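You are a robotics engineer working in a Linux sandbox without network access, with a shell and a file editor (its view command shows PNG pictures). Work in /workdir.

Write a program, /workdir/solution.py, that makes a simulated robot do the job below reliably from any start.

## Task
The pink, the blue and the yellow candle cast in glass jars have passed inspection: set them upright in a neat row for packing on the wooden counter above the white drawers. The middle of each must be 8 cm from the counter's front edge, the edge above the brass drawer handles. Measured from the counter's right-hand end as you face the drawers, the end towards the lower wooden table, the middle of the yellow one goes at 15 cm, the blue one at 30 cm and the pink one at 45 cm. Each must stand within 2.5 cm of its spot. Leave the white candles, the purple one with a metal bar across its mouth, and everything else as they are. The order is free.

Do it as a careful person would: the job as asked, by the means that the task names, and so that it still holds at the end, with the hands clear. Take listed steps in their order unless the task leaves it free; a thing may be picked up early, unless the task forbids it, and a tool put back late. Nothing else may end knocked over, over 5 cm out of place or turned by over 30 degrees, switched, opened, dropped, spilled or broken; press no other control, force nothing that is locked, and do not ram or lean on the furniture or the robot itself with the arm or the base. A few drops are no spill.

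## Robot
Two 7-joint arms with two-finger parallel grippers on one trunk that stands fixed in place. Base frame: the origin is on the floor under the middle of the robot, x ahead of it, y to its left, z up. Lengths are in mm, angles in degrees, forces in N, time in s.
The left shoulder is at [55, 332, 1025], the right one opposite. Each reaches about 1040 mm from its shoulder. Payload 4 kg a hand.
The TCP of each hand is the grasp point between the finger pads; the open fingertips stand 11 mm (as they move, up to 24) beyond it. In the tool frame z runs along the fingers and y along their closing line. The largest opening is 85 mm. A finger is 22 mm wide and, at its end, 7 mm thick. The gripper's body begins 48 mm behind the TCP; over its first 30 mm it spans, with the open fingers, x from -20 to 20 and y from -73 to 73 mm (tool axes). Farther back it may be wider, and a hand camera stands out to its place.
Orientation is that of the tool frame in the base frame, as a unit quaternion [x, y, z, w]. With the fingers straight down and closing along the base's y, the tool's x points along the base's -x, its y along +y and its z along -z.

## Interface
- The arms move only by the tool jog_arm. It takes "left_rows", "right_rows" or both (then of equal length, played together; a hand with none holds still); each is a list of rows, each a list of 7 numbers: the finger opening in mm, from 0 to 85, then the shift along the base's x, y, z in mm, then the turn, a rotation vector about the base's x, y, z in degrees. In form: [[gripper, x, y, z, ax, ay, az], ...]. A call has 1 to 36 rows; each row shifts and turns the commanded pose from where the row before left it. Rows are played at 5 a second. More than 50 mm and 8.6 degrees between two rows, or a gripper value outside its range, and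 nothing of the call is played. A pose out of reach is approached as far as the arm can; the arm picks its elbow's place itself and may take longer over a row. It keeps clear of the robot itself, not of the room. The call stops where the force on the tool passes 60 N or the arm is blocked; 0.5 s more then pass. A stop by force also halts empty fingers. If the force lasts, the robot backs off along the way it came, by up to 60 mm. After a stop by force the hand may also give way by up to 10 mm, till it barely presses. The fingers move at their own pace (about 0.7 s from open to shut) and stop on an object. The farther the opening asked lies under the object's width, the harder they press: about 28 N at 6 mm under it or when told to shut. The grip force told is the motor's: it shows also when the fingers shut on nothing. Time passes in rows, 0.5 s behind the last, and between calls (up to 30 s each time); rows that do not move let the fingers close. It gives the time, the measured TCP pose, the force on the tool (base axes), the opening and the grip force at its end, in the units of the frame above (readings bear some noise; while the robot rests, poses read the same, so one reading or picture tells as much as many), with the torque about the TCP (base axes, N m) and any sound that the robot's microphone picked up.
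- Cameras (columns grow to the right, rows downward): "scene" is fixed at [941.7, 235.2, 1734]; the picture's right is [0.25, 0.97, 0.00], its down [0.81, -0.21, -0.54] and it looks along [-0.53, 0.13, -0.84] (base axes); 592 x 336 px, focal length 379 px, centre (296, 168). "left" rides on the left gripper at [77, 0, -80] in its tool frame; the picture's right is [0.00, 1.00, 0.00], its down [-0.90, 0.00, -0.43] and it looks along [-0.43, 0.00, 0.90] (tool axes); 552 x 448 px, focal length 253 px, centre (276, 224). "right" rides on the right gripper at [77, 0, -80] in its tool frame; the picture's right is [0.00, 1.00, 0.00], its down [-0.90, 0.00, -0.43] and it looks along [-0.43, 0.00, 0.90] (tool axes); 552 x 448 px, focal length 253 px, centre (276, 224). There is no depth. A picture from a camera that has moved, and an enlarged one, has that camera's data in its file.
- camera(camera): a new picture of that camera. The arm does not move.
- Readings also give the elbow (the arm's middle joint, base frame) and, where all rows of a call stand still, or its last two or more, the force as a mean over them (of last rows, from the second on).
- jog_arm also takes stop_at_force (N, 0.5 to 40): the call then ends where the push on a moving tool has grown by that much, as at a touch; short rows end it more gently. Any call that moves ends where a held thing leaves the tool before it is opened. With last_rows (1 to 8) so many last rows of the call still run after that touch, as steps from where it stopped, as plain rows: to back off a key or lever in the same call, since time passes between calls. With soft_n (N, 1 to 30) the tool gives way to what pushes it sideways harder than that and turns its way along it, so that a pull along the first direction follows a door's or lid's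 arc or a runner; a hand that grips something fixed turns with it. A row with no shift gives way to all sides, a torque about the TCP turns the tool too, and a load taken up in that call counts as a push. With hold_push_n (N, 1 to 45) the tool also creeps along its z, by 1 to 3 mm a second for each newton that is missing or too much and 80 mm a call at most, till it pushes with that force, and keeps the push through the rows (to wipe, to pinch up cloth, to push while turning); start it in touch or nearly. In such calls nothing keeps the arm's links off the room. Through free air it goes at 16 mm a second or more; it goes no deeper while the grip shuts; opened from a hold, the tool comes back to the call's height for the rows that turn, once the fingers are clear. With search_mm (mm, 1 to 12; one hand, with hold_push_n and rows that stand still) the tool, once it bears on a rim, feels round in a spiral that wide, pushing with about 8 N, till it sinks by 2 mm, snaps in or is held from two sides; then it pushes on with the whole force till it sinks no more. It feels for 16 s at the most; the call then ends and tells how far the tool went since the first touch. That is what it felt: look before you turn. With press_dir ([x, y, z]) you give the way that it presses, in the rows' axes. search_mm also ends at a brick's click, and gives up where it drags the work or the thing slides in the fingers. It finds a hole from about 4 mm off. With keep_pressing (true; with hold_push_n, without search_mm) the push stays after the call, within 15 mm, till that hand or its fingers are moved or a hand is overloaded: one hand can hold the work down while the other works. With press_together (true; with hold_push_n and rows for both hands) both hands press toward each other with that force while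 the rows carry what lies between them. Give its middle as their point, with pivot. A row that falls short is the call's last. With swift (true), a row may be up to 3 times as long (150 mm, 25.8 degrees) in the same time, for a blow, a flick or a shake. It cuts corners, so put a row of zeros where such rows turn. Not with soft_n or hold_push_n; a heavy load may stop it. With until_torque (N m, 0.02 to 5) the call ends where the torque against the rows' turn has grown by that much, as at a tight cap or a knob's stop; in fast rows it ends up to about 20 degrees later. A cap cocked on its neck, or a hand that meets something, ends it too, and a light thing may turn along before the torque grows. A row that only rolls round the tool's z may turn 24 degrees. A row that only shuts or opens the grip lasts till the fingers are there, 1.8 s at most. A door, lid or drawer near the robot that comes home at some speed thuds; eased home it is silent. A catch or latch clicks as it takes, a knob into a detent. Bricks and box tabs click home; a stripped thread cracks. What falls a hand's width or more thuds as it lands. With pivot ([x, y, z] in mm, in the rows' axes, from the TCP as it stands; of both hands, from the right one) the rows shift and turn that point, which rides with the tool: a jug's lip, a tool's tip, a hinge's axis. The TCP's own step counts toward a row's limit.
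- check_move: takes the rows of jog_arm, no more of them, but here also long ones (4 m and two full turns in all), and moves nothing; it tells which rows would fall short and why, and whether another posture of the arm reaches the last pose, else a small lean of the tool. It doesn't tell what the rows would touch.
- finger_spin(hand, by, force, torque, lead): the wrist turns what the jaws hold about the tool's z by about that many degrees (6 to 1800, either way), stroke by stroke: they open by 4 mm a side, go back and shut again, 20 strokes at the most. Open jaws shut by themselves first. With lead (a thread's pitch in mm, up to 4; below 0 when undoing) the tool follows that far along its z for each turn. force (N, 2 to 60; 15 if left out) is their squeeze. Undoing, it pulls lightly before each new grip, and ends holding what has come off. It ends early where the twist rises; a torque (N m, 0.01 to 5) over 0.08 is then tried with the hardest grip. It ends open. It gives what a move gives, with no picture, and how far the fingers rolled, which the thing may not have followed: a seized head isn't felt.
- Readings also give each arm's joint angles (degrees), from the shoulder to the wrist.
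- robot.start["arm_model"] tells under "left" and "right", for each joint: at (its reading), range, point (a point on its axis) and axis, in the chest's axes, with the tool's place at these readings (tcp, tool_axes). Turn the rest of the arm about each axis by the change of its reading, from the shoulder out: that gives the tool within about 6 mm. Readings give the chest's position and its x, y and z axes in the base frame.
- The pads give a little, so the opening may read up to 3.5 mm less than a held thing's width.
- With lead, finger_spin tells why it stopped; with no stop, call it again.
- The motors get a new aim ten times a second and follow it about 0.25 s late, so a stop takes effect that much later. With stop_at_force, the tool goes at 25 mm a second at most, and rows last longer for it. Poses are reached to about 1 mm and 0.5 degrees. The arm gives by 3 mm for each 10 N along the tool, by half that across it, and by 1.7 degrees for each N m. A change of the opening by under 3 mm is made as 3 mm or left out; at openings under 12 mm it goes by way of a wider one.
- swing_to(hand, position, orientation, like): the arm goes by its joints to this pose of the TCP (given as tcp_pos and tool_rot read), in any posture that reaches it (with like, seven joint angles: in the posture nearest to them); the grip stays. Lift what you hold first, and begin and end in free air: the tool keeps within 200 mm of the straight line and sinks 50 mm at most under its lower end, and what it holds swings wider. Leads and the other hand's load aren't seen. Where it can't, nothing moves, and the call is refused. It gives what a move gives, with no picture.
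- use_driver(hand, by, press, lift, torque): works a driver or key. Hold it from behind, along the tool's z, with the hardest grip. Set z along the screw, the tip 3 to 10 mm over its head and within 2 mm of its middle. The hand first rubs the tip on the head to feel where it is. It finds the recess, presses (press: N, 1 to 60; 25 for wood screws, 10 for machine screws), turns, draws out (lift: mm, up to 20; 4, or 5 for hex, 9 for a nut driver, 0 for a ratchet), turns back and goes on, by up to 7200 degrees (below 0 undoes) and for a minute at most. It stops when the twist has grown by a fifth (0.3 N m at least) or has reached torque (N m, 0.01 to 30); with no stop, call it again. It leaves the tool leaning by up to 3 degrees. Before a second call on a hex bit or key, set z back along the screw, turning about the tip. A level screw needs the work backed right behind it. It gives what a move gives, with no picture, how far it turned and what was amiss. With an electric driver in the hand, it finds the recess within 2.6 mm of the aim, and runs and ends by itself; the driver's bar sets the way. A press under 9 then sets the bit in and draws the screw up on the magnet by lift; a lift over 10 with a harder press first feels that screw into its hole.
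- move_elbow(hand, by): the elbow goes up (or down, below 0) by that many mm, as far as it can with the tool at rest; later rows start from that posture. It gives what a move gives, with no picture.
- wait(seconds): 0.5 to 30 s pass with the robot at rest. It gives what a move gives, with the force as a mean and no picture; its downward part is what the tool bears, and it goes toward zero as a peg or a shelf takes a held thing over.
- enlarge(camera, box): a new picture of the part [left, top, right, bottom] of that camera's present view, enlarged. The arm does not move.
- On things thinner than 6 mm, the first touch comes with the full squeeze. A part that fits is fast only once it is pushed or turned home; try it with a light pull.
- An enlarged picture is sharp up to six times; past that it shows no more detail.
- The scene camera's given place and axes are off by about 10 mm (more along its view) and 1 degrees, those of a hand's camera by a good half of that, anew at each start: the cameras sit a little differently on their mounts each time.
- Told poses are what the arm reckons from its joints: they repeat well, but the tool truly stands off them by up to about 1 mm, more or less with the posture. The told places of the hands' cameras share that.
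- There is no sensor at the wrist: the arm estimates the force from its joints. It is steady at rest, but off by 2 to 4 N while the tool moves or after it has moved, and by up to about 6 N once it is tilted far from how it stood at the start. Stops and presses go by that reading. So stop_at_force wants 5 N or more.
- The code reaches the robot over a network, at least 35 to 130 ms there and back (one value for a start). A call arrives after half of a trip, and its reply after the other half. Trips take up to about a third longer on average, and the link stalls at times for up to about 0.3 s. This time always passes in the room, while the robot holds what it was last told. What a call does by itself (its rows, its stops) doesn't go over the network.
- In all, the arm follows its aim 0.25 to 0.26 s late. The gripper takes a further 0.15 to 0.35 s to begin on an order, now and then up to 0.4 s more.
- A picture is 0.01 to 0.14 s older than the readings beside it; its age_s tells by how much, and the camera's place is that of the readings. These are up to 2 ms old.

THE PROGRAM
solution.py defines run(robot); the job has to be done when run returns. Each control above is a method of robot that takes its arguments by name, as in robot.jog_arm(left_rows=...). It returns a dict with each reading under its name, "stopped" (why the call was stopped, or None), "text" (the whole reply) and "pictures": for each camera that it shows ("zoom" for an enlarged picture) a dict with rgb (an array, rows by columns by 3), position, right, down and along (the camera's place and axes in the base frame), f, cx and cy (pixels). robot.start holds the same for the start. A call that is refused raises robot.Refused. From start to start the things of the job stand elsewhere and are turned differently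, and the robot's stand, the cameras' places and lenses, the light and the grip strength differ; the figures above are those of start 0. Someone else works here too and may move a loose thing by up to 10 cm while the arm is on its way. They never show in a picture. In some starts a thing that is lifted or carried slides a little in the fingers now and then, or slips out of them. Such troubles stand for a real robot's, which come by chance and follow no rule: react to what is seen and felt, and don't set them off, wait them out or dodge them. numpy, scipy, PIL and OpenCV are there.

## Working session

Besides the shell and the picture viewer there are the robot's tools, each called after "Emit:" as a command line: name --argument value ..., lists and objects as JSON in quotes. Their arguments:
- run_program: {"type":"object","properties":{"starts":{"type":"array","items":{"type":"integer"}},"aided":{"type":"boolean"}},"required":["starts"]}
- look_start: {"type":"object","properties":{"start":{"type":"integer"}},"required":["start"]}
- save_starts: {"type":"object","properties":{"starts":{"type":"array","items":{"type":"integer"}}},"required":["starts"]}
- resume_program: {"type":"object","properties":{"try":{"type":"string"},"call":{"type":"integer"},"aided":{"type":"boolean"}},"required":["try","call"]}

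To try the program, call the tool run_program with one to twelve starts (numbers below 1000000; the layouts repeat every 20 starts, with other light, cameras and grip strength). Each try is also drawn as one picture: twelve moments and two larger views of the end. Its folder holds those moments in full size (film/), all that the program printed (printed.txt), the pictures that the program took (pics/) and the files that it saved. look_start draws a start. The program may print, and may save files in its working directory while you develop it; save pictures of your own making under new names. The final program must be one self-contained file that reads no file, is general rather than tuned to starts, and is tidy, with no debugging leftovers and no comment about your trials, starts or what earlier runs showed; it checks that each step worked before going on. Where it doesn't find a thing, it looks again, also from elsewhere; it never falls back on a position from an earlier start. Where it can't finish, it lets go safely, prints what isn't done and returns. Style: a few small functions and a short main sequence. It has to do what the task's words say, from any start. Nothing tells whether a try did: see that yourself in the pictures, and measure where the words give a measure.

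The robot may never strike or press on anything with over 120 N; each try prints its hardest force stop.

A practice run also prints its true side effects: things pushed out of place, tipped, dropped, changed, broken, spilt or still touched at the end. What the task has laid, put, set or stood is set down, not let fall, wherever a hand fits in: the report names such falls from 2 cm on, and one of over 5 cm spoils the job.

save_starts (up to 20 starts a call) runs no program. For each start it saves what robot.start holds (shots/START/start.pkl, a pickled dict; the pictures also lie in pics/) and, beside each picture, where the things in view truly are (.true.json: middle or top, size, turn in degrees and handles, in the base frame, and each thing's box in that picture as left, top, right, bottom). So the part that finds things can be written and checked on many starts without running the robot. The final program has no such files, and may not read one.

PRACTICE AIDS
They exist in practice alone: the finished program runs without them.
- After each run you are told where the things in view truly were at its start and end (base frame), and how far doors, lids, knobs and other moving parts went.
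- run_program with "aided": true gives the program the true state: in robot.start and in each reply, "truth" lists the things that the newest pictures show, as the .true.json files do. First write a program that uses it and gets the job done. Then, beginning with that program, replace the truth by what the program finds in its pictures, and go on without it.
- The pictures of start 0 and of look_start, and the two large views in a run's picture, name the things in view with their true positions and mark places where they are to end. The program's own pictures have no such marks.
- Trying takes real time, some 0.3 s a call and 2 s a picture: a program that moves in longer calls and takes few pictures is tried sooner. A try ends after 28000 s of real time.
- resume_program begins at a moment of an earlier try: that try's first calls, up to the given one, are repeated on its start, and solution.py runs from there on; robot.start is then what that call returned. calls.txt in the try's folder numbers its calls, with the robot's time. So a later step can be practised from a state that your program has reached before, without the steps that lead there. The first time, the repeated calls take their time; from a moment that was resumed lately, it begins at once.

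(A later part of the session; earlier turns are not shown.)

```bash
cd /workdir; cat $(ls -d runs/* | tail -1)/printed.txt
```

```text
    left 3.8 [ 307.   266.3 1180. ] 85.2 0.1 [1.5, -1.4, 1.5] [-1.1, 315.1, 1441.0] 
    left 6.8 [ 306.9  266.4 1180. ] 85.2 0.2 [0.5, -0.4, 2.1] [-0.9, 298.0, 1440.1] 
    right 9.8 [ 310.8 -269.3 1180.2] 85.2 0.1 [0.4, 0.4, 0.1] [11.0, -353.1, 1441.9] 
    right 12.8 [ 310.7 -268.8 1180.3] 85.2 0.0 [0.5, 0.2, 0.1] [9.0, -343.9, 1442.0] 
    right 15.8 [ 746.8 -204.2 1112.3] 85.2 0.3 [-1.9, -0.3, -0.3] [331.1, -289.9, 1344.0] 
    right 16.8 [ 743.7 -278.5 1111.9] 85.2 0.2 [-0.9, -0.1, -0.4] [316.9, -320.0, 1358.1] 
    mount [-10.8  -1.2 -22.8   0.5]
    rough [ 606. -194.  895.] -0.43013859099604934
    right 17.9 [ 713.7 -335.9 1131.6] 85.2 0.0 [-0.2, -0.1, -0.3] [286.0, -338.0, 1379.1] 
    right 20.6 [ 583.6   25.8 1191.6] 85.2 0.1 [0.4, -1.6, -0.9] [252.0, -223.7, 1384.1] 
    counter [ 599.1 -230.4  895. ] 0.06986140900395066
    right 21.5 [ 575.3   26.  1191.8] 85.2 0.1 [0.5, -1.2, -0.4] [245.9, -229.0, 1388.9] 
    right 23.2 [ 570.1 -135.9 1191.5] 85.2 0.0 [-0.8, 0.7, 0.6] [176.0, -302.1, 1428.0] 
    right 25.5 [ 772.5   52.8 1154. ] 85.2 0.0 [-2.3, -3.0, -0.8] [310.9, -216.1, 1343.0] 
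    right 28.2 [ 600.6  190.8 1185. ] 85.2 0.1 [-0.7, -1.5, -0.7] [257.9, -171.1, 1361.1] 
    right 31.6 [ 743.1 -127.3 1157.7] 85.2 0.1 [-2.0, -2.0, 0.4] [305.0, -270.1, 1362.0] 
    right 34.4 [ 771.5  202.5 1123.3] 85.2 0.0 [-1.4, -2.6, 0.4] [368.0, -109.1, 1207.9] 
    jars {'blue': [185.0, 321.0], 'yellow': [222.0, 195.0]}
moving the blue candle with the right hand
    [ 31. -40. 180.] [ 33. -40. 180.] 20 [[185.0, 321.0], [130.0, 312.0], [130.0, 310.0], [80.0, 300.0]]
    right 36.2 [ 784.8   91.  1082.8] 85.2 0.0 [-1.2, -0.8, 1.1] [344.2, -170.2, 1291.1] 
    rim [ 785.1   97.4 1001.4]
    right 38.2 [ 785.1   96.8 1026.8] 85.2 0.1 [-2.4, -0.6, 1.5] [348.1, -167.2, 1285.0] 
    rim [ 785.3   97.4 1003. ]
    right 41.1 [785.3  97.6 997.8] 85.2 0.6 [-1.3, -1.2, 3.0] [346.0, -164.0, 1284.9] stopped in row 9 (right hand): the force on the tool changed by as much as was asked; the commanded pose now lies on the row's line, as far along as the tool got
    right 42.2 [785.3  97.5 998.1] 85.2 0.6 [-1.0, -1.5, 3.6] [347.9, -164.9, 1284.1] 
    right 44.8 [ 785.3   97.3 1082.7] 85.2 0.0 [-1.4, -2.1, -1.1] [346.0, -166.9, 1286.1] 
the right arm stopped: stopped in row 9 (right hand): the force on the tool changed by as much as was asked; the commanded pose now lies on the row's line, as far along as the tool got; looking again
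    right 47.5 [ 574.8   26.8 1191.1] 85.2 0.1 [-1.0, -1.0, 1.4] [236.1, -217.0, 1390.1] 
    right 50.1 [ 570.1 -136.7 1192.6] 85.2 0.0 [-0.6, -0.3, -0.1] [173.0, -288.9, 1428.1] 
    right 53.1 [ 771.7   50.9 1154.2] 85.2 0.1 [-1.6, -1.5, -0.1] [301.9, -207.9, 1346.9] 
    right 55.2 [ 600.5  192.2 1184.7] 85.2 0.1 [-1.1, -2.2, 0.5] [251.1, -159.9, 1359.0] 
    right 58.6 [ 743.8 -127.1 1156.3] 85.2 0.0 [-1.5, -1.2, -0.4] [299.1, -262.0, 1365.0] 
    right 61.6 [ 770.8  202.3 1124.3] 85.2 0.0 [-1.6, -3.1, 0.3] [365.9, -108.3, 1211.1] 
    jars {'blue': [185.0, 321.0], 'yellow': [224.0, 189.0]}
moving the blue candle with the right hand
    [ 31. -40. 180.] [ 33. -40. 180.] 20 [[185.0, 321.0], [130.0, 312.0], [130.0, 310.0], [80.0, 300.0]]
    right 63.4 [ 784.8   91.6 1083.6] 85.2 0.0 [-1.8, -1.7, -0.4] [344.0, -169.8, 1289.9] 
    rim [ 785.2   97.1 1001.3]
    right 65.4 [ 785.8   96.7 1025.6] 85.2 0.1 [-2.3, -0.8, 1.0] [346.0, -165.9, 1286.0] 
    rim [ 785.    97.6 1002.7]
    right 68.2 [785.9  97.1 998. ] 85.2 0.8 [-2.3, -2.3, 1.7] [348.0, -163.0, 1282.9] stopped in row 9 (right hand): the force on the tool changed by as much as was asked; the commanded pose now lies on the row's line, as far along as the tool got
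    right 69.4 [785.2  96.6 998.2] 85.2 0.7 [-0.8, -2.1, 2.6] [349.0, -165.0, 1283.2] 
    right 71.3 [ 785.1   96.3 1082.5] 85.2 0.1 [-1.4, -0.9, 0.4] [346.9, -167.0, 1285.1] 
the right arm stopped: stopped in row 9 (right hand): the force on the tool changed by as much as was asked; the commanded pose now lies on the row's line, as far along as the tool got; looking again
    right 73.4 [ 575.1   26.3 1192.1] 85.2 0.0 [-1.4, -2.3, 1.1] [234.0, -217.0, 1391.0] 
    right 76.0 [ 570.  -134.8 1191.2] 85.2 0.0 [0.0, -0.2, -0.2] [172.1, -289.0, 1428.0] 
    right 78.9 [ 773.2   51.  1154.7] 85.2 0.1 [-1.7, -1.9, -0.8] [302.9, -204.0, 1343.9] 
    right 81.0 [ 600.1  191.3 1184.2] 85.2 0.1 [-1.0, -1.7, -0.3] [249.0, -161.9, 1361.0] 
    right 83.6 [ 742.7 -128.8 1157.9] 85.2 0.0 [-2.5, -1.9, 0.0] [297.9, -259.0, 1364.1] 
    right 86.8 [ 770.4  202.9 1123.4] 85.2 0.1 [-1.8, -2.4, 0.2] [366.0, -107.2, 1209.1] 
    jars {'blue': [185.0, 321.0], 'yellow': [224.0, 189.0]}
moving the blue candle with the right hand
    [ 31. -40. 180.] [ 33. -40. 180.] 20 [[185.0, 321.0], [130.0, 312.0], [130.0, 310.0], [80.0, 300.0]]
    right 88.8 [ 784.9   91.2 1083.5] 85.2 0.1 [-1.4, -1.3, -1.0] [345.0, -169.0, 1289.8] 
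    rim [ 785.5   96.8 1001.1]
    right 90.1 [ 785.6   97.2 1027. ] 85.2 0.0 [-1.8, -1.8, 0.8] [343.9, -162.2, 1286.1] 
    rim [ 784.8   97.9 1004. ]
    right 92.9 [785.   97.8 997.8] 85.2 0.3 [-1.0, -0.6, 1.5] [345.0, -161.1, 1284.1] stopped in row 9 (right hand): the force on the tool changed by as much as was asked; the commanded pose now lies on the row's line, as far along as the tool got
    right 94.8 [784.9  97.7 997.8] 85.2 0.8 [-1.0, -0.8, 2.3] [345.1, -161.0, 1285.0] 
    right 97.3 [ 784.7   98.5 1082.6] 85.2 0.1 [-1.9, -1.5, 0.7] [346.2, -163.0, 1285.0] 
the right arm stopped: stopped in row 9 (right hand): the force on the tool changed by as much as was asked; the commanded pose now lies on the row's line, as far along as the tool got; looking again
    right 99.3 [ 574.8   25.5 1191.9] 85.2 0.1 [0.8, -2.0, 0.6] [231.0, -218.0, 1393.0] 
    right 101.1 [ 570.1 -136.  1192.4] 85.2 0.2 [-2.0, 0.0, 0.9] [173.3, -287.0, 1428.0] 
    right 104.0 [ 772.5   51.3 1153.8] 85.2 0.0 [-1.5, -1.3, -0.6] [301.1, -204.1, 1346.0] 
    right 106.8 [ 600.7  191.5 1182.3] 85.2 0.0 [-0.8, -1.1, 0.9] [249.7, -160.9, 1359.9] 
    right 109.4 [ 744.1 -127.8 1157.9] 85.2 0.0 [-1.2, -0.7, 1.0] [299.0, -258.2, 1364.0] 
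    right 112.5 [ 771.4  201.8 1123. ] 85.2 0.0 [-2.4, -1.5, 0.4] [364.9, -107.0, 1210.0] 
    jars {'blue': [185.0, 321.0], 'yellow': [221.0, 194.0]}
moving the blue candle with the right hand
    [ 31. -40. 180.] [ 33. -40. 180.] 20 [[185.0, 321.0], [130.0, 312.0], [130.0, 310.0], [80.0, 300.0]]
    right 114.1 [ 783.4   92.6 1084.5] 85.2 0.1 [-0.7, -2.3, -0.6] [343.0, -166.9, 1290.1] 
    rim [ 785.2   97.4 1002.2]
    right 115.6 [ 786.4   96.9 1028. ] 85.2 0.0 [-2.3, -1.3, 0.9] [343.9, -162.1, 1286.0] 
    rim [ 785.1   97.1 1002.1]
    right 118.4 [785.8  96.9 997.9] 85.2 0.2 [-3.0, -2.1, 1.1] [343.8, -159.9, 1284.0] stopped in row 9 (right hand): the force on the tool changed by as much as was asked; the commanded pose now lies on the row's line, as far along as the tool got
    right 119.6 [785.8  96.9 998.2] 85.2 0.2 [-2.8, -2.0, 2.1] [346.0, -161.2, 1282.8] 
    right 122.1 [ 784.7   97.5 1082.6] 85.2 0.1 [-2.1, -1.9, -0.3] [344.9, -163.2, 1285.8] 
the right arm stopped: stopped in row 9 (right hand): the force on the tool changed by as much as was asked; the commanded pose now lies on the row's line, as far along as the tool got; looking again
    right 125.0 [ 575.1   25.8 1190.5] 85.2 0.2 [-0.6, -1.1, 0.6] [230.9, -215.1, 1392.0] 
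    right 126.9 [ 570.7 -136.1 1192.5] 85.2 0.0 [-1.1, -0.8, -0.3] [172.8, -284.9, 1428.0] 
    right 129.2 [ 771.9   52.6 1153.6] 85.2 0.0 [-2.3, -1.7, -0.6] [298.9, -200.1, 1346.2] 
    right 132.0 [ 600.6  191.5 1185. ] 85.2 0.0 [-0.7, -2.8, -0.1] [245.1, -156.9, 1361.0] 
    right 134.6 [ 743.1 -128.3 1157.8] 85.2 0.2 [-1.7, -1.6, 0.3] [298.0, -254.1, 1363.1] 
    right 137.5 [ 771.5  201.7 1124. ] 85.2 0.1 [-1.7, -2.3, 0.3] [367.0, -109.0, 1210.2] 
    jars {'blue': [185.0, 321.0], 'yellow': [221.0, 195.0]}
moving the blue candle with the right hand
    [ 21. -40. 180.] [ 33. -40. 180.] 20 [[185.0, 321.0], [130.0, 312.0], [130.0, 310.0], [80.0, 300.0]]
    right 139.2 [ 785.1   91.3 1082.7] 85.2 0.0 [-2.1, -0.9, 1.4] [330.9, -143.0, 1287.0] 
    rim [ 785.8   97.2 1001.4]
    right 140.4 [ 785.5   97.7 1027.5] 85.2 0.0 [-2.6, -1.4, 0.8] [331.8, -134.2, 1279.0] 
    rim [ 786.3   98.  1002.9]
    right 143.4 [786.2  96.7 997.6] 85.2 0.4 [-3.2, -2.1, 2.4] [331.0, -130.3, 1278.2] stopped in row 9 (right hand): the force on the tool changed by as much as was asked; the commanded pose now lies on the row's line, as far along as the tool got
    right 144.5 [786.   97.2 998. ] 85.2 0.5 [-2.0, -2.6, 1.9] [333.0, -131.0, 1275.9] 
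    right 146.3 [ 785.8   96.8 1082.8] 85.2 0.1 [-1.8, -1.5, -0.7] [337.1, -137.8, 1276.9] 
the right arm stopped: stopped in row 9 (right hand): the force on the tool changed by as much as was asked; the commanded pose now lies on the row's line, as far along as the tool got; looking again
    right 148.3 [ 574.1   26.8 1191.6] 85.2 0.1 [-0.2, -1.6, -0.6] [231.0, -213.2, 1390.9] 
    right 150.2 [ 571.2 -136.2 1191.9] 85.2 0.1 [-1.3, -0.1, 0.3] [171.8, -285.7, 1428.1] 
    right 152.4 [ 772.7   52.3 1154.9] 85.2 0.0 [-2.7, -3.0, -0.7] [300.1, -199.0, 1344.0] 
    right 154.3 [ 600.2  191.8 1183.7] 85.2 0.0 [-0.8, -1.9, -0.5] [246.0, -160.0, 1362.1] 
    right 156.9 [ 743.7 -128.2 1157.6] 85.2 0.1 [-2.7, -0.4, 0.8] [299.0, -254.0, 1363.1] 
    right 159.9 [ 770.8  202.  1123.9] 85.2 0.1 [-1.9, -2.9, -1.1] [365.0, -107.9, 1211.0] 
    jars {'blue': [185.0, 321.0], 'yellow': [222.0, 195.0]}
moving the blue candle with the right hand
    [ 31. -40. 180.] [ 33. -40. 180.] 20 [[185.0, 321.0], [130.0, 312.0], [130.0, 310.0], [80.0, 300.0]]
    right 161.5 [ 783.5   92.4 1083.8] 85.2 0.1 [-1.8, -0.5, 0.5] [342.9, -169.1, 1291.0] 
    rim [ 785.1   96.5 1002.3]
    right 162.8 [ 785.5   96.1 1028.1] 85.2 0.1 [-0.8, -0.8, 0.2] [343.1, -162.9, 1287.0] 
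    rim [ 784.8   97.6 1003.9]
    right 165.6 [785.5  97.3 997.8] 85.2 0.2 [-2.5, -1.7, 0.6] [345.1, -158.9, 1283.9] stopped in row 9 (right hand): the force on the tool changed by as much as was asked; the commanded pose now lies on the row's line, as far along as the tool got
    right 166.7 [785.5  97.1 997.8] 85.2 0.7 [-1.8, -1.8, 0.0] [346.1, -159.1, 1282.0] 
    right 168.5 [ 785.2   97.4 1082.5] 85.2 0.0 [-1.5, -1.1, -0.3] [345.9, -161.2, 1283.1] 
the right arm stopped: stopped in row 9 (right hand): the force on the tool changed by as much as was asked; the commanded pose now lies on the row's line, as far along as the tool got; looking again
    right 170.4 [ 575.1   25.5 1191.2] 85.2 0.0 [-0.5, -1.0, 0.5] [231.1, -217.0, 1392.0] 
    right 172.3 [ 570.4 -136.  1193. ] 85.2 0.1 [-0.5, -0.6, 0.4] [173.0, -286.0, 1428.0] 
    right 174.5 [ 772.4   53.  1153.7] 85.2 0.1 [-2.5, -2.9, 0.3] [302.0, -200.8, 1344.2] 
    right 176.5 [ 601.4  190.4 1184.9] 85.2 0.0 [-1.4, -1.9, -0.3] [247.1, -160.0, 1360.7] 
    right 179.9 [ 742.6 -126.8 1156.4] 85.2 0.0 [-2.1, -1.3, 0.0] [297.2, -253.8, 1363.9] 
    right 183.4 [ 772.   201.4 1123.2] 85.2 0.1 [-2.4, -2.3, 0.5] [365.9, -110.1, 1211.0] 
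    jars {'blue': [183.0, 320.0], 'yellow': [223.0, 194.0]}
moving the blue candle with the right hand
    [ 31. -40. 180.] [ 33. -40. 180.] 20 [[183.0, 320.0], [130.0, 311.0], [130.0, 309.0], [80.0, 300.0]]
    right 185.2 [ 782.3   90.1 1084.3] 85.2 0.0 [-1.9, -1.2, 0.6] [338.9, -168.9, 1296.0] 
    rim [ 785.6   95.9 1003.2]
    right 186.5 [ 785.9   96.2 1029.5] 85.2 0.0 [-1.1, -2.3, 1.0] [344.1, -162.0, 1286.1] 
    rim [ 785.2   97.3 1004. ]
    right 189.4 [786.   96.8 997.9] 85.2 0.3 [-2.7, -1.7, 1.5] [344.9, -159.1, 1283.0] stopped in row 9 (right hand): the force on the tool changed by as much as was asked; the commanded pose now lies on the row's line, as far along as the tool got
    right 190.5 [785.3  96.3 997.9] 85.2 1.0 [-0.3, -1.5, 1.8] [345.0, -160.1, 1283.9] 
    right 192.3 [ 784.7   95.9 1082. ] 85.2 0.1 [-1.3, -2.3, -0.3] [343.9, -163.0, 1287.0] 
the right arm stopped: stopped in row 9 (right hand): the force on the tool changed by as much as was asked; the commanded pose now lies on the row's line, as far along as the tool got; looking again
    right 194.4 [ 574.7   27.  1193.1] 85.2 0.1 [-1.3, -2.0, 0.8] [232.9, -215.0, 1390.8] 
    right 196.2 [ 570.5 -136.2 1190.9] 85.2 0.2 [-1.2, 1.0, -0.1] [171.1, -286.0, 1428.0] 
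    right 199.2 [ 772.2   52.3 1154.4] 85.2 0.2 [-1.6, -2.0, -1.0] [301.9, -202.0, 1343.9] 
    right 201.9 [ 601.1  191.5 1183.5] 85.2 0.1 [-1.6, -2.3, 0.5] [246.0, -158.9, 1361.1] 
    right 204.5 [ 743.2 -127.7 1158.3] 85.2 0.1 [-2.5, -1.2, 1.2] [298.9, -256.0, 1363.0] 
    right 207.6 [ 770.9  201.8 1123.7] 85.2 0.1 [-2.0, -2.5, 0.4] [366.0, -108.0, 1210.0] 
    jars {'blue': [185.0, 320.0], 'yellow': [222.0, 195.0]}
moving the blue candle with the right hand
    [ 20. -40. 180.] [ 33. -40. 180.] 20 [[185.0, 320.0], [130.0, 311.0], [130.0, 309.0], [80.0, 300.0]]
    right 209.3 [ 784.8   89.8 1083. ] 85.2 0.0 [-1.6, -0.9, -0.3] [332.1, -142.1, 1284.9] 
    rim [786.7  97.3 999.1]
    right 210.8 [ 785.9   97.1 1025.1] 85.2 0.1 [-2.2, -1.6, 0.8] [330.9, -134.0, 1280.0] 
    rim [ 786.3   98.1 1002.9]
    right 213.5 [786.7  98.1 997.9] 85.2 0.1 [-2.2, -2.5, 2.6] [332.9, -129.8, 1275.0] stopped in row 9 (right hand): the force on the tool changed by as much as was asked; the commanded pose now lies on the row's line, as far along as the tool got
    right 214.7 [786.9  97.9 998. ] 85.2 0.8 [-2.1, -2.5, 2.1] [332.9, -129.8, 1275.0] 
    right 217.2 [ 785.5   98.8 1083.3] 85.2 0.0 [-2.0, -2.0, -0.5] [336.2, -136.1, 1277.0] 
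the right arm stopped: stopped in row 9 (right hand): the force on the tool changed by as much as was asked; the commanded pose now lies on the row's line, as far along as the tool got; looking again
    right 219.9 [ 575.3   26.4 1191.3] 85.2 0.1 [-1.2, -1.3, 0.4] [233.1, -212.0, 1390.0] 
    right 222.4 [ 570.2 -135.4 1192. ] 85.2 0.0 [0.2, -0.8, 0.2] [172.2, -285.0, 1428.0] 
    right 224.6 [ 772.6   52.4 1154.5] 85.2 0.1 [-2.4, -2.1, -1.3] [300.0, -200.0, 1344.9] 
    right 226.6 [ 600.1  191.  1184. ] 85.2 0.0 [-1.0, -3.2, -0.6] [244.0, -157.1, 1362.0] 
    right 229.4 [ 744.4 -128.5 1156.6] 85.2 0.1 [-1.7, -1.3, -0.7] [298.0, -254.0, 1362.8] 
    right 232.2 [ 770.2  203.1 1124.1] 85.2 0.1 [-2.1, -2.7, 0.2] [362.9, -108.9, 1214.9] 
    jars {'blue': [185.0, 320.0], 'yellow': [221.0, 195.0]}
moving the blue candle with the right hand
    [ 20. -40. 180.] [ 33. -40. 180.] 20 [[185.0, 320.0], [130.0, 311.0], [130.0, 309.0], [80.0, 300.0]]
    right 234.1 [ 783.8   89.8 1084. ] 85.2 0.1 [-1.6, -0.9, 0.4] [330.1, -144.9, 1288.9] 
    rim [ 786.2   98.1 1002. ]
    right 235.4 [ 786.8   98.3 1028. ] 85.2 0.1 [-2.1, -2.1, -0.2] [330.0, -130.1, 1278.0] 
    rim [ 786.6   98.1 1002.1]
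    right 238.1 [786.8  98.8 997.7] 85.2 0.2 [-1.6, -1.6, 1.3] [329.0, -125.0, 1276.0] stopped in row 9 (right hand): the force on the tool changed by as much as was asked; the commanded pose now lies on the row's line, as far along as the tool got
    right 239.2 [787.   98.3 998.1] 85.2 0.6 [-1.3, -2.0, 1.0] [330.9, -127.0, 1275.1] 
    right 241.8 [ 786.2   97.8 1083.1] 85.2 0.1 [-3.2, -0.1, -1.0] [335.1, -134.0, 1276.0] 
the right arm stopped: stopped in row 9 (right hand): the force on the tool changed by as much as was asked; the commanded pose now lies on the row's line, as far along as the tool got; looking again
    right 243.7 [ 574.2   25.8 1191.5] 85.2 0.1 [-0.6, -0.4, -0.5] [228.9, -209.8, 1391.1] 
    right 245.5 [ 570.7 -136.2 1192.8] 85.2 0.0 [-1.1, -0.6, 0.4] [171.1, -281.0, 1428.1] 
    right 248.4 [ 772.5   51.4 1153.7] 85.2 0.1 [-2.4, -1.5, -0.3] [296.2, -195.2, 1345.9] 
    right 251.2 [ 600.5  192.1 1183.8] 85.2 0.1 [-0.6, -1.5, 0.1] [244.1, -154.1, 1360.1] 
    right 253.8 [ 744.6 -128.2 1157.3] 85.2 0.1 [-1.2, -0.2, -0.3] [298.9, -252.0, 1362.1] 
    right 256.6 [ 770.8  202.5 1123.5] 85.2 0.0 [-1.0, -2.1, 0.1] [366.9, -106.9, 1207.2] 
    jars {'blue': [185.0, 320.0], 'yellow': [221.0, 195.0]}
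moving the blue candle with the right hand
    [ 20. -40. 180.] [ 33. -40. 180.] 20 [[185.0, 320.0], [130.0, 311.0], [130.0, 309.0], [80.0, 300.0]]
    right 258.5 [ 783.4   89.5 1083.9] 85.2 0.1 [-2.4, -2.0, 0.4] [326.0, -139.1, 1290.0] 
    rim [ 786.5   96.7 1001.5]
    right 259.8 [ 787.2   96.7 1026.6] 85.2 0.0 [-2.6, -2.3, -0.8] [329.0, -128.8, 1278.0] 
    rim [ 786.1   98.1 1003.1]
    right 262.6 [786.2  98.  997.7] 85.2 0.2 [-2.0, -2.1, 0.3] [327.9, -123.9, 1275.0] stopped in row 9 (right hand): the force on the tool changed by as much as was asked; the commanded pose now lies on the row's line, as far along as the tool got
    right 263.8 [786.2  97.9 997.9] 85.2 0.1 [-1.9, -1.8, 0.2] [327.9, -123.9, 1275.0] 
    right 265.7 [ 786.    97.3 1081.9] 85.2 0.0 [-2.4, -1.0, -0.9] [333.0, -131.8, 1276.8] 
the right arm stopped: stopped in row 9 (right hand): the force on the tool changed by as much as was asked; the commanded pose now lies on the row's line, as far along as the tool got; looking again
    right 269.6 [ 310.1 -267.5 1180. ] 85.2 0.0 [0.0, 0.0, -0.4] [15.8, -365.8, 1441.9] 
not done: pink, blue, yellow
```

```bash
cd /workdir && cat solution.py
```

```text
"""Sets the yellow, blue and pink jar candles in a row along the counter's front edge.

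Lengths are in mm, angles in degrees, points in the base frame. A jar's place is the middle of its rim.
"""
from itertools import permutations, product

import cv2
import numpy as np
from numpy.linalg import norm
from scipy.optimize import least_squares
from scipy.spatial.transform import Rotation

# The job: how far each candle goes from the counter's right-hand end, and all from its front edge.
FROM_END = {"yellow": 150, "blue": 300, "pink": 450}
FROM_FRONT, TOLERANCE = 80, 12

# The things. A tint is (log red/green, log green/blue), less that of the counter's wood.
COUNTER_HEIGHT, SLAB = 895, 20
JAR_HEIGHT, JAR_RADIUS, RIM_RADIUS, WAX_DEPTH = 88, 40, 38, 20
WAX_TINTS = {"yellow": ((-0.09, 0.06), 0.08), "blue": ((-0.48, -0.5), 0.2), "pink": ((0.06, -0.45), 0.16)}
GREY_TINT = (-0.22, -0.45)

# The hand, in tool axes. Its outline is a set of balls (x, y, z, radius).
CAMERA, WRIST, REACH = (77, 0, -80), (0, 0, -310), (290, 705)
OUTLINE = np.array([(0, 46, 0, 13), (0, -46, 0, 13), (0, 54, -35, 18), (0, -54, -35, 18),
                    (0, 54, -70, 22), (0, -54, -70, 22), (-38, 0, -103, 27)])
OPEN, SQUEEZE = 85, 68

# Heights of the grasp point over a jar's rim, and of a carried jar over the counter.
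GRASP, CLOSE, HOVER = -18, 26, 100
LOW, HIGH = 20, 135

UP = np.array([0.0, 0.0, 1.0])


class Setback(Exception):
    """A step did not work."""


def unit(heading):
    angle = np.radians(heading)
    return np.stack([np.cos(angle), np.sin(angle), 0 * angle], -1)


def apart(a, b):
    """Level distance."""
    return norm((a - b)[..., :2], axis=-1)


def attitude(heading, tilt):
    """Fingers leaning forward from straight down, closing level, with the camera on top."""
    return Rotation.from_euler("ZYX", [heading, -tilt, 180], degrees=True)


class Counter:
    """The counter's front right corner and the heading from its front to its back."""

    def __init__(self, corner, heading):
        self.corner, self.heading = np.array([*corner[:2], COUNTER_HEIGHT]), heading
        self.back, self.left = unit(heading), unit(heading + 90)

    def at(self, back, left, up=0):
        return self.corner + np.multiply.outer(back, self.back) + np.multiply.outer(left, self.left) + up * UP

    def locate(self, point):
        return (point - self.corner) @ self.back, (point - self.corner) @ self.left

    def from_point(self, point):
        """The same front edge, with the corner put in front of this point."""
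        return Counter(self.at(0, self.locate(point)[1]), self.heading)

    def spot(self, name):
        return self.at(FROM_FRONT, FROM_END[name], JAR_HEIGHT)


# ---------------------------------------------------------------- seeing

def project(pic, points):
    rays = points - pic["position"]
    scale = pic["f"] / np.maximum(rays @ pic["along"], 1e-3)
    return pic["cx"] + scale * (rays @ pic["right"]), pic["cy"] + scale * (rays @ pic["down"])


def sample(pic, image, points):
    """The image's values at a grid of points in space; NaN outside the picture."""
    cols, rows = (np.float32(np.clip(pixels - 0.5, -9, 9999)) for pixels in project(pic, points))
    return cv2.remap(np.float32(image), cols, rows, cv2.INTER_LINEAR, borderValue=np.nan)


def tint(pic):
    """Colour relative to the wood in the picture, which takes out brightness and colour cast."""
    logs = np.log(cv2.GaussianBlur(np.float32(pic["rgb"]), (0, 0), 0.6) + 3)
    ratios = logs[..., :2] - logs[..., 1:]
    wood = ratios[(ratios[..., 0] > 0.02) & (ratios[..., 1] > 0.22) & (logs[..., 1] > 4.2)]
    if len(wood) < 500:
        raise Setback("no wood in view")
    return ratios - np.median(wood[wood[:, 1] >= np.median(wood[:, 1]) - 0.03], axis=0)


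def find_edge(pic, origin, headings, span, window, step, shortest):
    """The best straight edge at which wood begins, going from origin along one of the headings.

    span is its extent to the left of that way and window the distances tried.
    The edge comes as a Counter that has it for its front; None if there is none.
    """
    wood = tint(pic)[..., 1] > -0.24
    along, across = np.arange(*span, 5.0), np.arange(*window, step)
    best, found = 0, None
    for heading in headings:
        strip = origin + along[:, None, None] * unit(heading + 90) + across[:, None] * unit(heading)
        values = sample(pic, wood, strip)
        rise = values[:, 4:] - values[:, :-4]
        score = np.convolve(np.nansum(rise - 0.3, axis=0), [0.15, 0.2, 0.3, 0.2, 0.15], "same")
        i = score.argmax()
        if score[i] > best and 5 * np.sum(rise[:, i] > 0.5) >= shortest:
            best, found = score[i], Counter(origin + across[i + 2] * unit(heading), heading)
    return found


def find_jars(pic, counter, depth=520, length=660, least=0.05):
    """The candles on that much of the counter, each as a grey ring of glass over a disc of its wax."""
    step = 1.5
    grid = counter.at(*np.mgrid[-40:depth:step, -40:length:step], JAR_HEIGHT)
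    tints = tint(pic)
    colour = sample(pic, np.minimum(norm(tints - GREY_TINT, axis=-1), 0.45), grid)
    radius = step * np.hypot(*np.mgrid[-32:33, -32:33])
    inner, rim, outer = (np.exp(-((radius - RIM_RADIUS - off) / 1.5) ** 2) for off in (-4, 0, 4))
    ring = cv2.filter2D(np.nan_to_num(colour, nan=0.3), -1, ((inner + outer) / 2 - rim) / rim.sum())
    disc = (radius < 30) / np.sum(radius < 30)
    jars = {}
    for name, (wax, spread) in WAX_TINTS.items():
        alike = sample(pic, norm(cv2.blur(tints, (3, 3)) - wax, axis=-1) < spread, grid - WAX_DEPTH * UP)
        score = ring * cv2.filter2D(np.nan_to_num(alike), -1, disc)
        if score.max() > least:
            jars[name] = grid.reshape(-1, 3)[score.argmax()]
    return jars


def fit_rim(pic, middle):
    """A jar's exact place from close by; the rim's size gives its height. None if no rim is there."""
    colour = norm(tint(pic) - GREY_TINT, axis=-1)
    spokes = unit(np.arange(0, 360, 4.0))
    for slack in (9, 3, 3):
        radii = RIM_RADIUS + np.arange(-slack - 3, slack + 3.1, 0.25)
        polar = cv2.GaussianBlur(sample(pic, colour, middle + radii[:, None] * spokes[:, None]), (7, 1), 0)
        inner, rim, outer = polar[:, :-24], polar[:, 12:-12], polar[:, 24:]
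        dip = np.nan_to_num(np.minimum(inner, outer) + (inner + outer) / 2 - 2 * rim)
        seen = dip.max(axis=1) > 0.08
        if seen.sum() < 20:
            return None
        ways, lengths = spokes[seen, :2], radii[12:-12][dip.argmax(axis=1)][seen]
        fit = least_squares(lambda p: ways @ p[:2] + p[2] - lengths, [0, 0, RIM_RADIUS], loss="cauchy", f_scale=0.7)
        x, y, radius = fit.x
        middle = pic["position"] + (middle + [x, y, 0] - pic["position"]) * RIM_RADIUS / radius
    return middle if np.sum(abs(fit.fun) < 1) >= 30 else None


def find_fingertips(image):
    """The innermost column and the top row of the left finger, then of the right one, as dark shapes."""
    zoom, top, bottom = 4, 225, 345
    band = cv2.resize(np.float32(image[top:bottom]), None, fx=zoom, fy=zoom, interpolation=cv2.INTER_CUBIC)
    band = cv2.GaussianBlur(band, (0, 0), 2)
    labels = cv2.connectedComponents(np.uint8(band < 0.7 * np.percentile(band, 60)))[1]
    middle, found = labels.shape[1] // 2, []
    for first, innermost in ((middle - 170 * zoom, np.max), (middle + 50 * zoom, np.min)):
        part = labels[:, first:first + 120 * zoom]
        rows, cols = np.nonzero(part == np.bincount(part[-1], part[-1] > 0).argmax())
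        found += [(first + innermost(cols) + 0.5) / zoom, top + rows.min() / zoom]
    return np.array(found)


def remount(pic, mount):
    """The picture with its camera shifted along its own axes and rolled about its view."""
    axes = np.array([pic["right"], pic["down"], pic["along"]])
    right, down = Rotation.from_rotvec(mount[3] * axes[2], degrees=True).apply(axes[:2])
    return {**pic, "position": pic["position"] + mount[:3] @ axes, "right": right, "down": down}


# ---------------------------------------------------------------- the arm

class Arm:
    def __init__(self, robot, hand):
        self.robot, self.hand, self.reading = robot, hand, robot.start
        self.model = robot.start["arm_model"][hand]
        self.shoulder = np.add(self.model["point"][1], robot.start["chest position"])
        self.opening, self.mount = OPEN, None

    @property
    def position(self):
        return np.array(self.reading[f"{self.hand}_tcp_pos"])

    @property
    def rotation(self):
        return Rotation.from_quat(self.reading[f"{self.hand}_tool_rot"])

    @property
    def width(self):
        return self.reading[f"{self.hand}_gripper_width"]

    def bearing(self, point):
        x, y, _ = point - self.shoulder
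        return np.degrees(np.arctan2(y, x))

    def reaches(self, position, rotation):
        return REACH[0] < norm(position + rotation.apply(WRIST) - self.shoulder) < REACH[1]

    def jog(self, rows, **guard):
        for first in range(0, len(rows), 36):
            self.reading = self.robot.jog_arm(**{f"{self.hand}_rows": rows[first:first + 36]}, **guard)
            print("   ", self.hand, self.reading["t"], self.position, self.width, self.reading[f"{self.hand}_grip_force"], self.reading[f"{self.hand}_ft_force"], self.reading[f"{self.hand}_elbow"], self.reading["stopped"] or "")  # DEV
            if self.reading["stopped"]:
                raise Setback(f"the {self.hand} arm stopped: {self.reading['stopped']}")

    def move(self, *poses, speed=200, **guard):
        """Goes straight from one (position, rotation) to the next."""
        rows = []
        for (start, before), (end, after) in zip([(self.position, self.rotation), *poses], poses):
            step = np.r_[end - start, (after * before.inv()).as_rotvec(degrees=True)]
            count = int(max(norm(step[:3]) * 5 / speed, norm(step[3:]) / 8)) + 1
            rows += [[self.opening, *(step / count).tolist()]] * count
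        self.jog(rows, **guard)

    def move_to_height(self, height, **how):
        self.move((np.r_[self.position[:2], height], self.rotation), **how)

    def grip(self, opening):
        self.opening = opening
        self.jog([[opening, 0, 0, 0, 0, 0, 0]] * 3)

    def picture(self):
        pic = self.robot.camera(camera=self.hand)["pictures"][self.hand]
        return pic if self.mount is None else remount(pic, self.mount)

    def look_from(self, point):
        """A picture downward from this point, with the hand leaning no more than its reach needs."""
        for tilt in (22, 30, 38, 46):
            rotation = attitude(self.bearing(point), tilt)
            position = point - rotation.apply(CAMERA)
            if self.reaches(position, rotation):
                break
        self.move((position, rotation))
        return self.picture()

    def rest(self, counter, heading):
        """Draws the hand back in front of its shoulder, away from the wall beside the counter."""
        place = np.r_[(0.8 * self.shoulder + 260 * counter.back)[:2], COUNTER_HEIGHT + 285]
        self.move((place, attitude(heading, 0)))

    def wake(self, counter):
        """Turns the camera to the front, the way round that the wrist allows."""
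        side = np.sign(self.model["at"][6] * self.model["axis"][6][2])
        self.rest(counter, 90 * side)
        self.rest(counter, counter.heading)


def calibrate(arm, counter, left):
    """Finds how the hand camera really sits from where it sees the fingertips against the counter."""
    pics = []
    for back, aside in ((180, 0), (180, -80), (120, -40), (220, -40)):
        pics.append(arm.look_from(counter.at(back, left + aside, 320)))
        if len(pics) < 2:
            continue
        seen = find_fingertips(np.max([pic["rgb"][..., 0] for pic in pics], axis=0))
        corners = [(x, side * (arm.width / 2 + out), 10) for side in (-1, 1) for x, out in ((-8.5, 0), (9.5, 4))]

        def misfit(mount):
            cols, rows = project(remount(pics[-1], mount), arm.position + arm.rotation.apply(corners))
            return [cols[0], rows[1], cols[2], rows[3]] - seen

        mount = least_squares(misfit, np.zeros(4)).x
        print("    mount", mount.round(1))  # DEV
        if np.all(abs(mount) < [20, 20, 35, 1.5]):
            arm.mount = mount
            return
    raise Setback(f"the {arm.hand} camera does not show its fingertips")


# ---------------------------------------------------------------- finding the counter and the candles

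def sight_counter(robot, arms):
    """The counter's front edge, roughly, with its "corner" in front of the rightmost candle in view."""
    for _ in range(3):
        for camera in ("scene", "left", "right"):
            pic = robot.camera(camera=camera)["pictures"][camera]
            jars = list(find_jars(pic, Counter((100, -900), 0), 1100, 1800, least=0.025).values())
            if not jars:
                continue
            x, y, _ = np.mean(jars, axis=0)
            headings = np.degrees(np.arctan2(y, x)) + np.arange(-45, 46, 1.5)
            front = find_edge(pic, np.array([x, y, COUNTER_HEIGHT]), headings, (-400, 400), (-420, 0), 5.0, 250)
            if front:
                return front.from_point(min(jars, key=lambda jar: jar @ front.left))
        for arm in arms:
            arm.move((arm.position * [0.9, 1, 1] + 50 * UP, arm.rotation))
    raise Setback("the counter with the candles is not in view")


def measure_counter(arm, rough):
    """The counter, exactly. Its end shows against the table only from beyond it, where the gap is seen."""
    turns = np.arange(-4, 4.1, 0.25)
    for left in range(-140, -600, -130):
        pic = arm.look_from(rough.at(150, left, 340))
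        end = find_edge(pic, rough.at(0, left, -SLAB), rough.heading + 90 + turns, (-450, 0), (0, 220), 1.0, 200)
        if end:
            break
    else:
        raise Setback("the counter's right-hand end was not found")
    rough = rough.from_point(end.corner)
    for view in ((10, 280, 400), (60, 380, 400), (60, 180, 400)):
        pic = arm.look_from(rough.at(*view))
        front = find_edge(pic, rough.corner, rough.heading + turns, (20, 600), (-80, 80), 1.0, 250)
        if front:
            return front.from_point(end.corner)
    raise Setback("the counter's front edge was not found")


def survey(arm, counter):
    """The places of the candles, from as many views as it takes to see them all."""
    jars = {}
    for view in ((10, 280, 400), (10, 110, 400), (170, 280, 370), (10, 430, 400), (170, 110, 370), (170, 430, 340)):
        jars.update(find_jars(arm.look_from(counter.at(*view)), counter))
        if len(jars) == len(FROM_END):
            break
    print("    jars", {n: np.round(counter.locate(p)).tolist() for n, p in jars.items()})  # DEV
    return jars


def misplaced(counter, jars):
    return [name for name, place in jars.items() if apart(place, counter.spot(name)) > TOLERANCE]


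# ---------------------------------------------------------------- planning

def plan_route(counter, start, goal, others):
    """(cost, corners, lift) for carrying a jar: low and round the other jars if there is room, else over them."""
    if any(apart(goal, other) < 2 * JAR_RADIUS + 12 for other in others):
        return np.inf, None, None
    (back, first), (_, last) = counter.locate(start), counter.locate(goal)
    best = 3000, [start, goal], HIGH
    for lane, lead, tail in product(np.arange(55, max(back, FROM_FRONT) + 20, 15), *[(0, 0.2, 0.45)] * 2):
        turns = first + lead * (last - first), last - tail * (last - first)
        corners = [start, *(counter.at(lane, turn, JAR_HEIGHT) for turn in turns), goal]
        track = np.concatenate([np.linspace(a, b, int(apart(a, b) / 5) + 2) for a, b in zip(corners, corners[1:])])
        cost = apart(track[1:], track[:-1]).sum()
        for other in others:
            gap = apart(track, other) - 2 * JAR_RADIUS
            cost += np.inf if gap.min() < min(15, gap[0] - 1) else np.sum(np.maximum(40 - gap, 0) ** 2) / 20
        if cost < best[0]:
            best = cost, corners, LOW
    return best


def plan_next(counter, jars):
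    """The name, corners and lift of the first move in the easiest order."""
    best = np.inf, None
    for order in permutations(misplaced(counter, jars)):
        places, routes = dict(jars), []
        for name in order:
            start = places.pop(name)
            routes.append(plan_route(counter, start, counter.spot(name), list(places.values())))
            places[name] = counter.spot(name)
        cost = sum(route[0] for route in routes)
        if cost < best[0]:
            best = cost, (order[0], *routes[0][1:])
    if best[1] is None:
        raise Setback("the candles stand on each other's spots")
    return best[1]


def plan_stance(arm, place, tilt, others):
    """(cost, rotation) for holding a jar at this place: within reach and with the hand clear of other jars."""
    best, position = (np.inf, None), place + GRASP * UP
    for swing in range(-60, 61, 10):
        rotation = attitude(arm.bearing(place) + swing, tilt)
        if not (arm.reaches(position, rotation) and arm.reaches(place + 60 * UP, rotation)):
            continue
        balls, cost = position + rotation.apply(OUTLINE[:, :3]), abs(swing) / 5
        for other in others:
            beside, above = np.maximum([apart(balls, other) - JAR_RADIUS, balls[:, 2] - other[2]], 0)
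            cost += max(20 - np.min(np.hypot(beside, above) - OUTLINE[:, 3]), 0) ** 2 / 4
        if cost < best[0]:
            best = cost, rotation
    return best


def plan_hold(arms, corners, others):
    """The arm and its rotations at both ends of a move. The first arm is preferred; the tilt stays the same."""
    best = np.inf, None
    for arm, tilt in product(arms, range(20, 56, 5)):
        ends = [plan_stance(arm, place, tilt, others) for place in (corners[0], corners[-1])]
        cost = ends[0][0] + ends[1][0] + abs(tilt - 30) / 2 + 30 * (arm is not arms[0])
        if cost < best[0]:
            best = cost, (arm, ends[0][1], ends[1][1])
    if best[1] is None:
        raise Setback("a candle is out of reach")
    return best[1]


# ---------------------------------------------------------------- moving a candle

def close_in(arm, counter, jars, name, rotation):
    """Brings the open hand exactly over a jar, making sure on the way that no jar has been moved."""
    place = jars[name]
    for height in (HOVER, CLOSE, CLOSE, CLOSE, CLOSE):
        arm.move((place + height * UP, rotation))
        pic = arm.picture()
        seen = find_jars(pic, counter)
        if name not in seen or any(apart(seen[other], jars.get(other, seen[other])) > 20 for other in seen):
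            raise Setback("a candle is no longer where it was")
        place = fit_rim(pic, seen[name])
        if place is None:
            raise Setback(f"the {name} jar's rim is not clear")
        print("    rim", place.round(1))  # DEV
        if height == CLOSE and apart(place, arm.position) < 2:
            return place
    raise Setback(f"the hand does not settle over the {name} jar")


def held_jar(arm):
    """The place of the jar between the fingers."""
    place = fit_rim(arm.picture(), arm.position - GRASP * UP)
    print("    held", None if place is None else (place - arm.position).round(1))  # DEV
    if place is None or apart(place, arm.position) > 15:
        raise Setback("the jar is not between the fingers")
    return place


def pick_up(arm, place, rotation, lift):
    arm.move((place + GRASP * UP, rotation), speed=25, stop_at_force=8)
    held_jar(arm)
    arm.grip(SQUEEZE)
    if abs(arm.width - 2 * JAR_RADIUS + 4) > 5:
        raise Setback("the fingers did not close on the jar")
    arm.move_to_height(arm.position[2] + lift, speed=40)
    held_jar(arm)


def carry(arm, corners, rotation):
    """Follows the corners at the present height, turning evenly on the way, and centres the jar on the last."""
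    height, start = arm.position[2], arm.rotation
    turn = (rotation * start.inv()).as_rotvec()
    done = np.cumsum([apart(a, b) for a, b in zip(corners, corners[1:])])
    arm.move(*((np.r_[corner[:2], height], Rotation.from_rotvec(turn * way / done[-1]) * start)
               for corner, way in zip(corners[1:], done)), speed=80)
    arm.move((arm.position + (corners[-1] - held_jar(arm)) * [1, 1, 0], rotation), speed=40)


def set_down(arm, lowest):
    """Lowers the jar until the counter bears it."""
    try:
        arm.move_to_height(lowest - 4, speed=12, stop_at_force=6)
    except Setback:
        pass


def let_go(arm):
    """Opens the fingers and leaves straight upward."""
    arm.grip(OPEN)
    arm.move_to_height(max(arm.position[2], COUNTER_HEIGHT + JAR_HEIGHT + HOVER), speed=80)


def move_next(arms, counter, jars):
    """Moves one candle to its spot. The arm that did it is first in arms afterwards."""
    name, corners, lift = plan_next(counter, jars)
    arm, taking, leaving = plan_hold(arms, corners, [jars[other] for other in jars if other != name])
    print(f"moving the {name} candle with the {arm.hand} hand")
    print("   ", taking.as_euler("ZYX", True).round(), leaving.as_euler("ZYX", True).round(), lift, [np.round(counter.locate(c)).tolist() for c in corners])  # DEV
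    if arm is not arms[0]:
        arms[0].rest(counter, counter.heading)
        arms.reverse()
    if arm.mount is None:
        calibrate(arm, counter, counter.locate(corners[0])[1])
    try:
        place = close_in(arm, counter, jars, name, taking)
        try:
            pick_up(arm, place, taking, lift)
            carry(arm, [place, *corners[1:]], leaving)
        finally:
            if arm.opening != OPEN:
                set_down(arm, place[2] + GRASP)
    finally:
        let_go(arm)


def run(robot):
    arms = [Arm(robot, "right"), Arm(robot, "left")]
    undone = list(FROM_END)
    try:
        counter = sight_counter(robot, arms)
        arms.sort(key=lambda arm: apart(arm.shoulder, counter.at(0, -150)))
        for arm in reversed(arms):
            arm.wake(counter)
        calibrate(arms[0], counter, 0)
        print("    rough", counter.corner.round(), counter.heading)  # DEV
        counter = measure_counter(arms[0], counter)
        print("    counter", counter.corner.round(1), counter.heading)  # DEV
        for _ in range(10):
            jars = survey(arms[0], counter)
            undone = [name for name in FROM_END if name not in jars] + misplaced(counter, jars)
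            if not misplaced(counter, jars):
                break
            try:
                move_next(arms, counter, jars)
            except Setback as setback:
                print(f"{setback}; looking again")
        arms[0].rest(counter, counter.heading)
    except (Setback, robot.Refused) as problem:
        print(f"giving up: {problem}")
    print(f"not done: {', '.join(undone)}" if undone else "all three candles stand on their spots")
```

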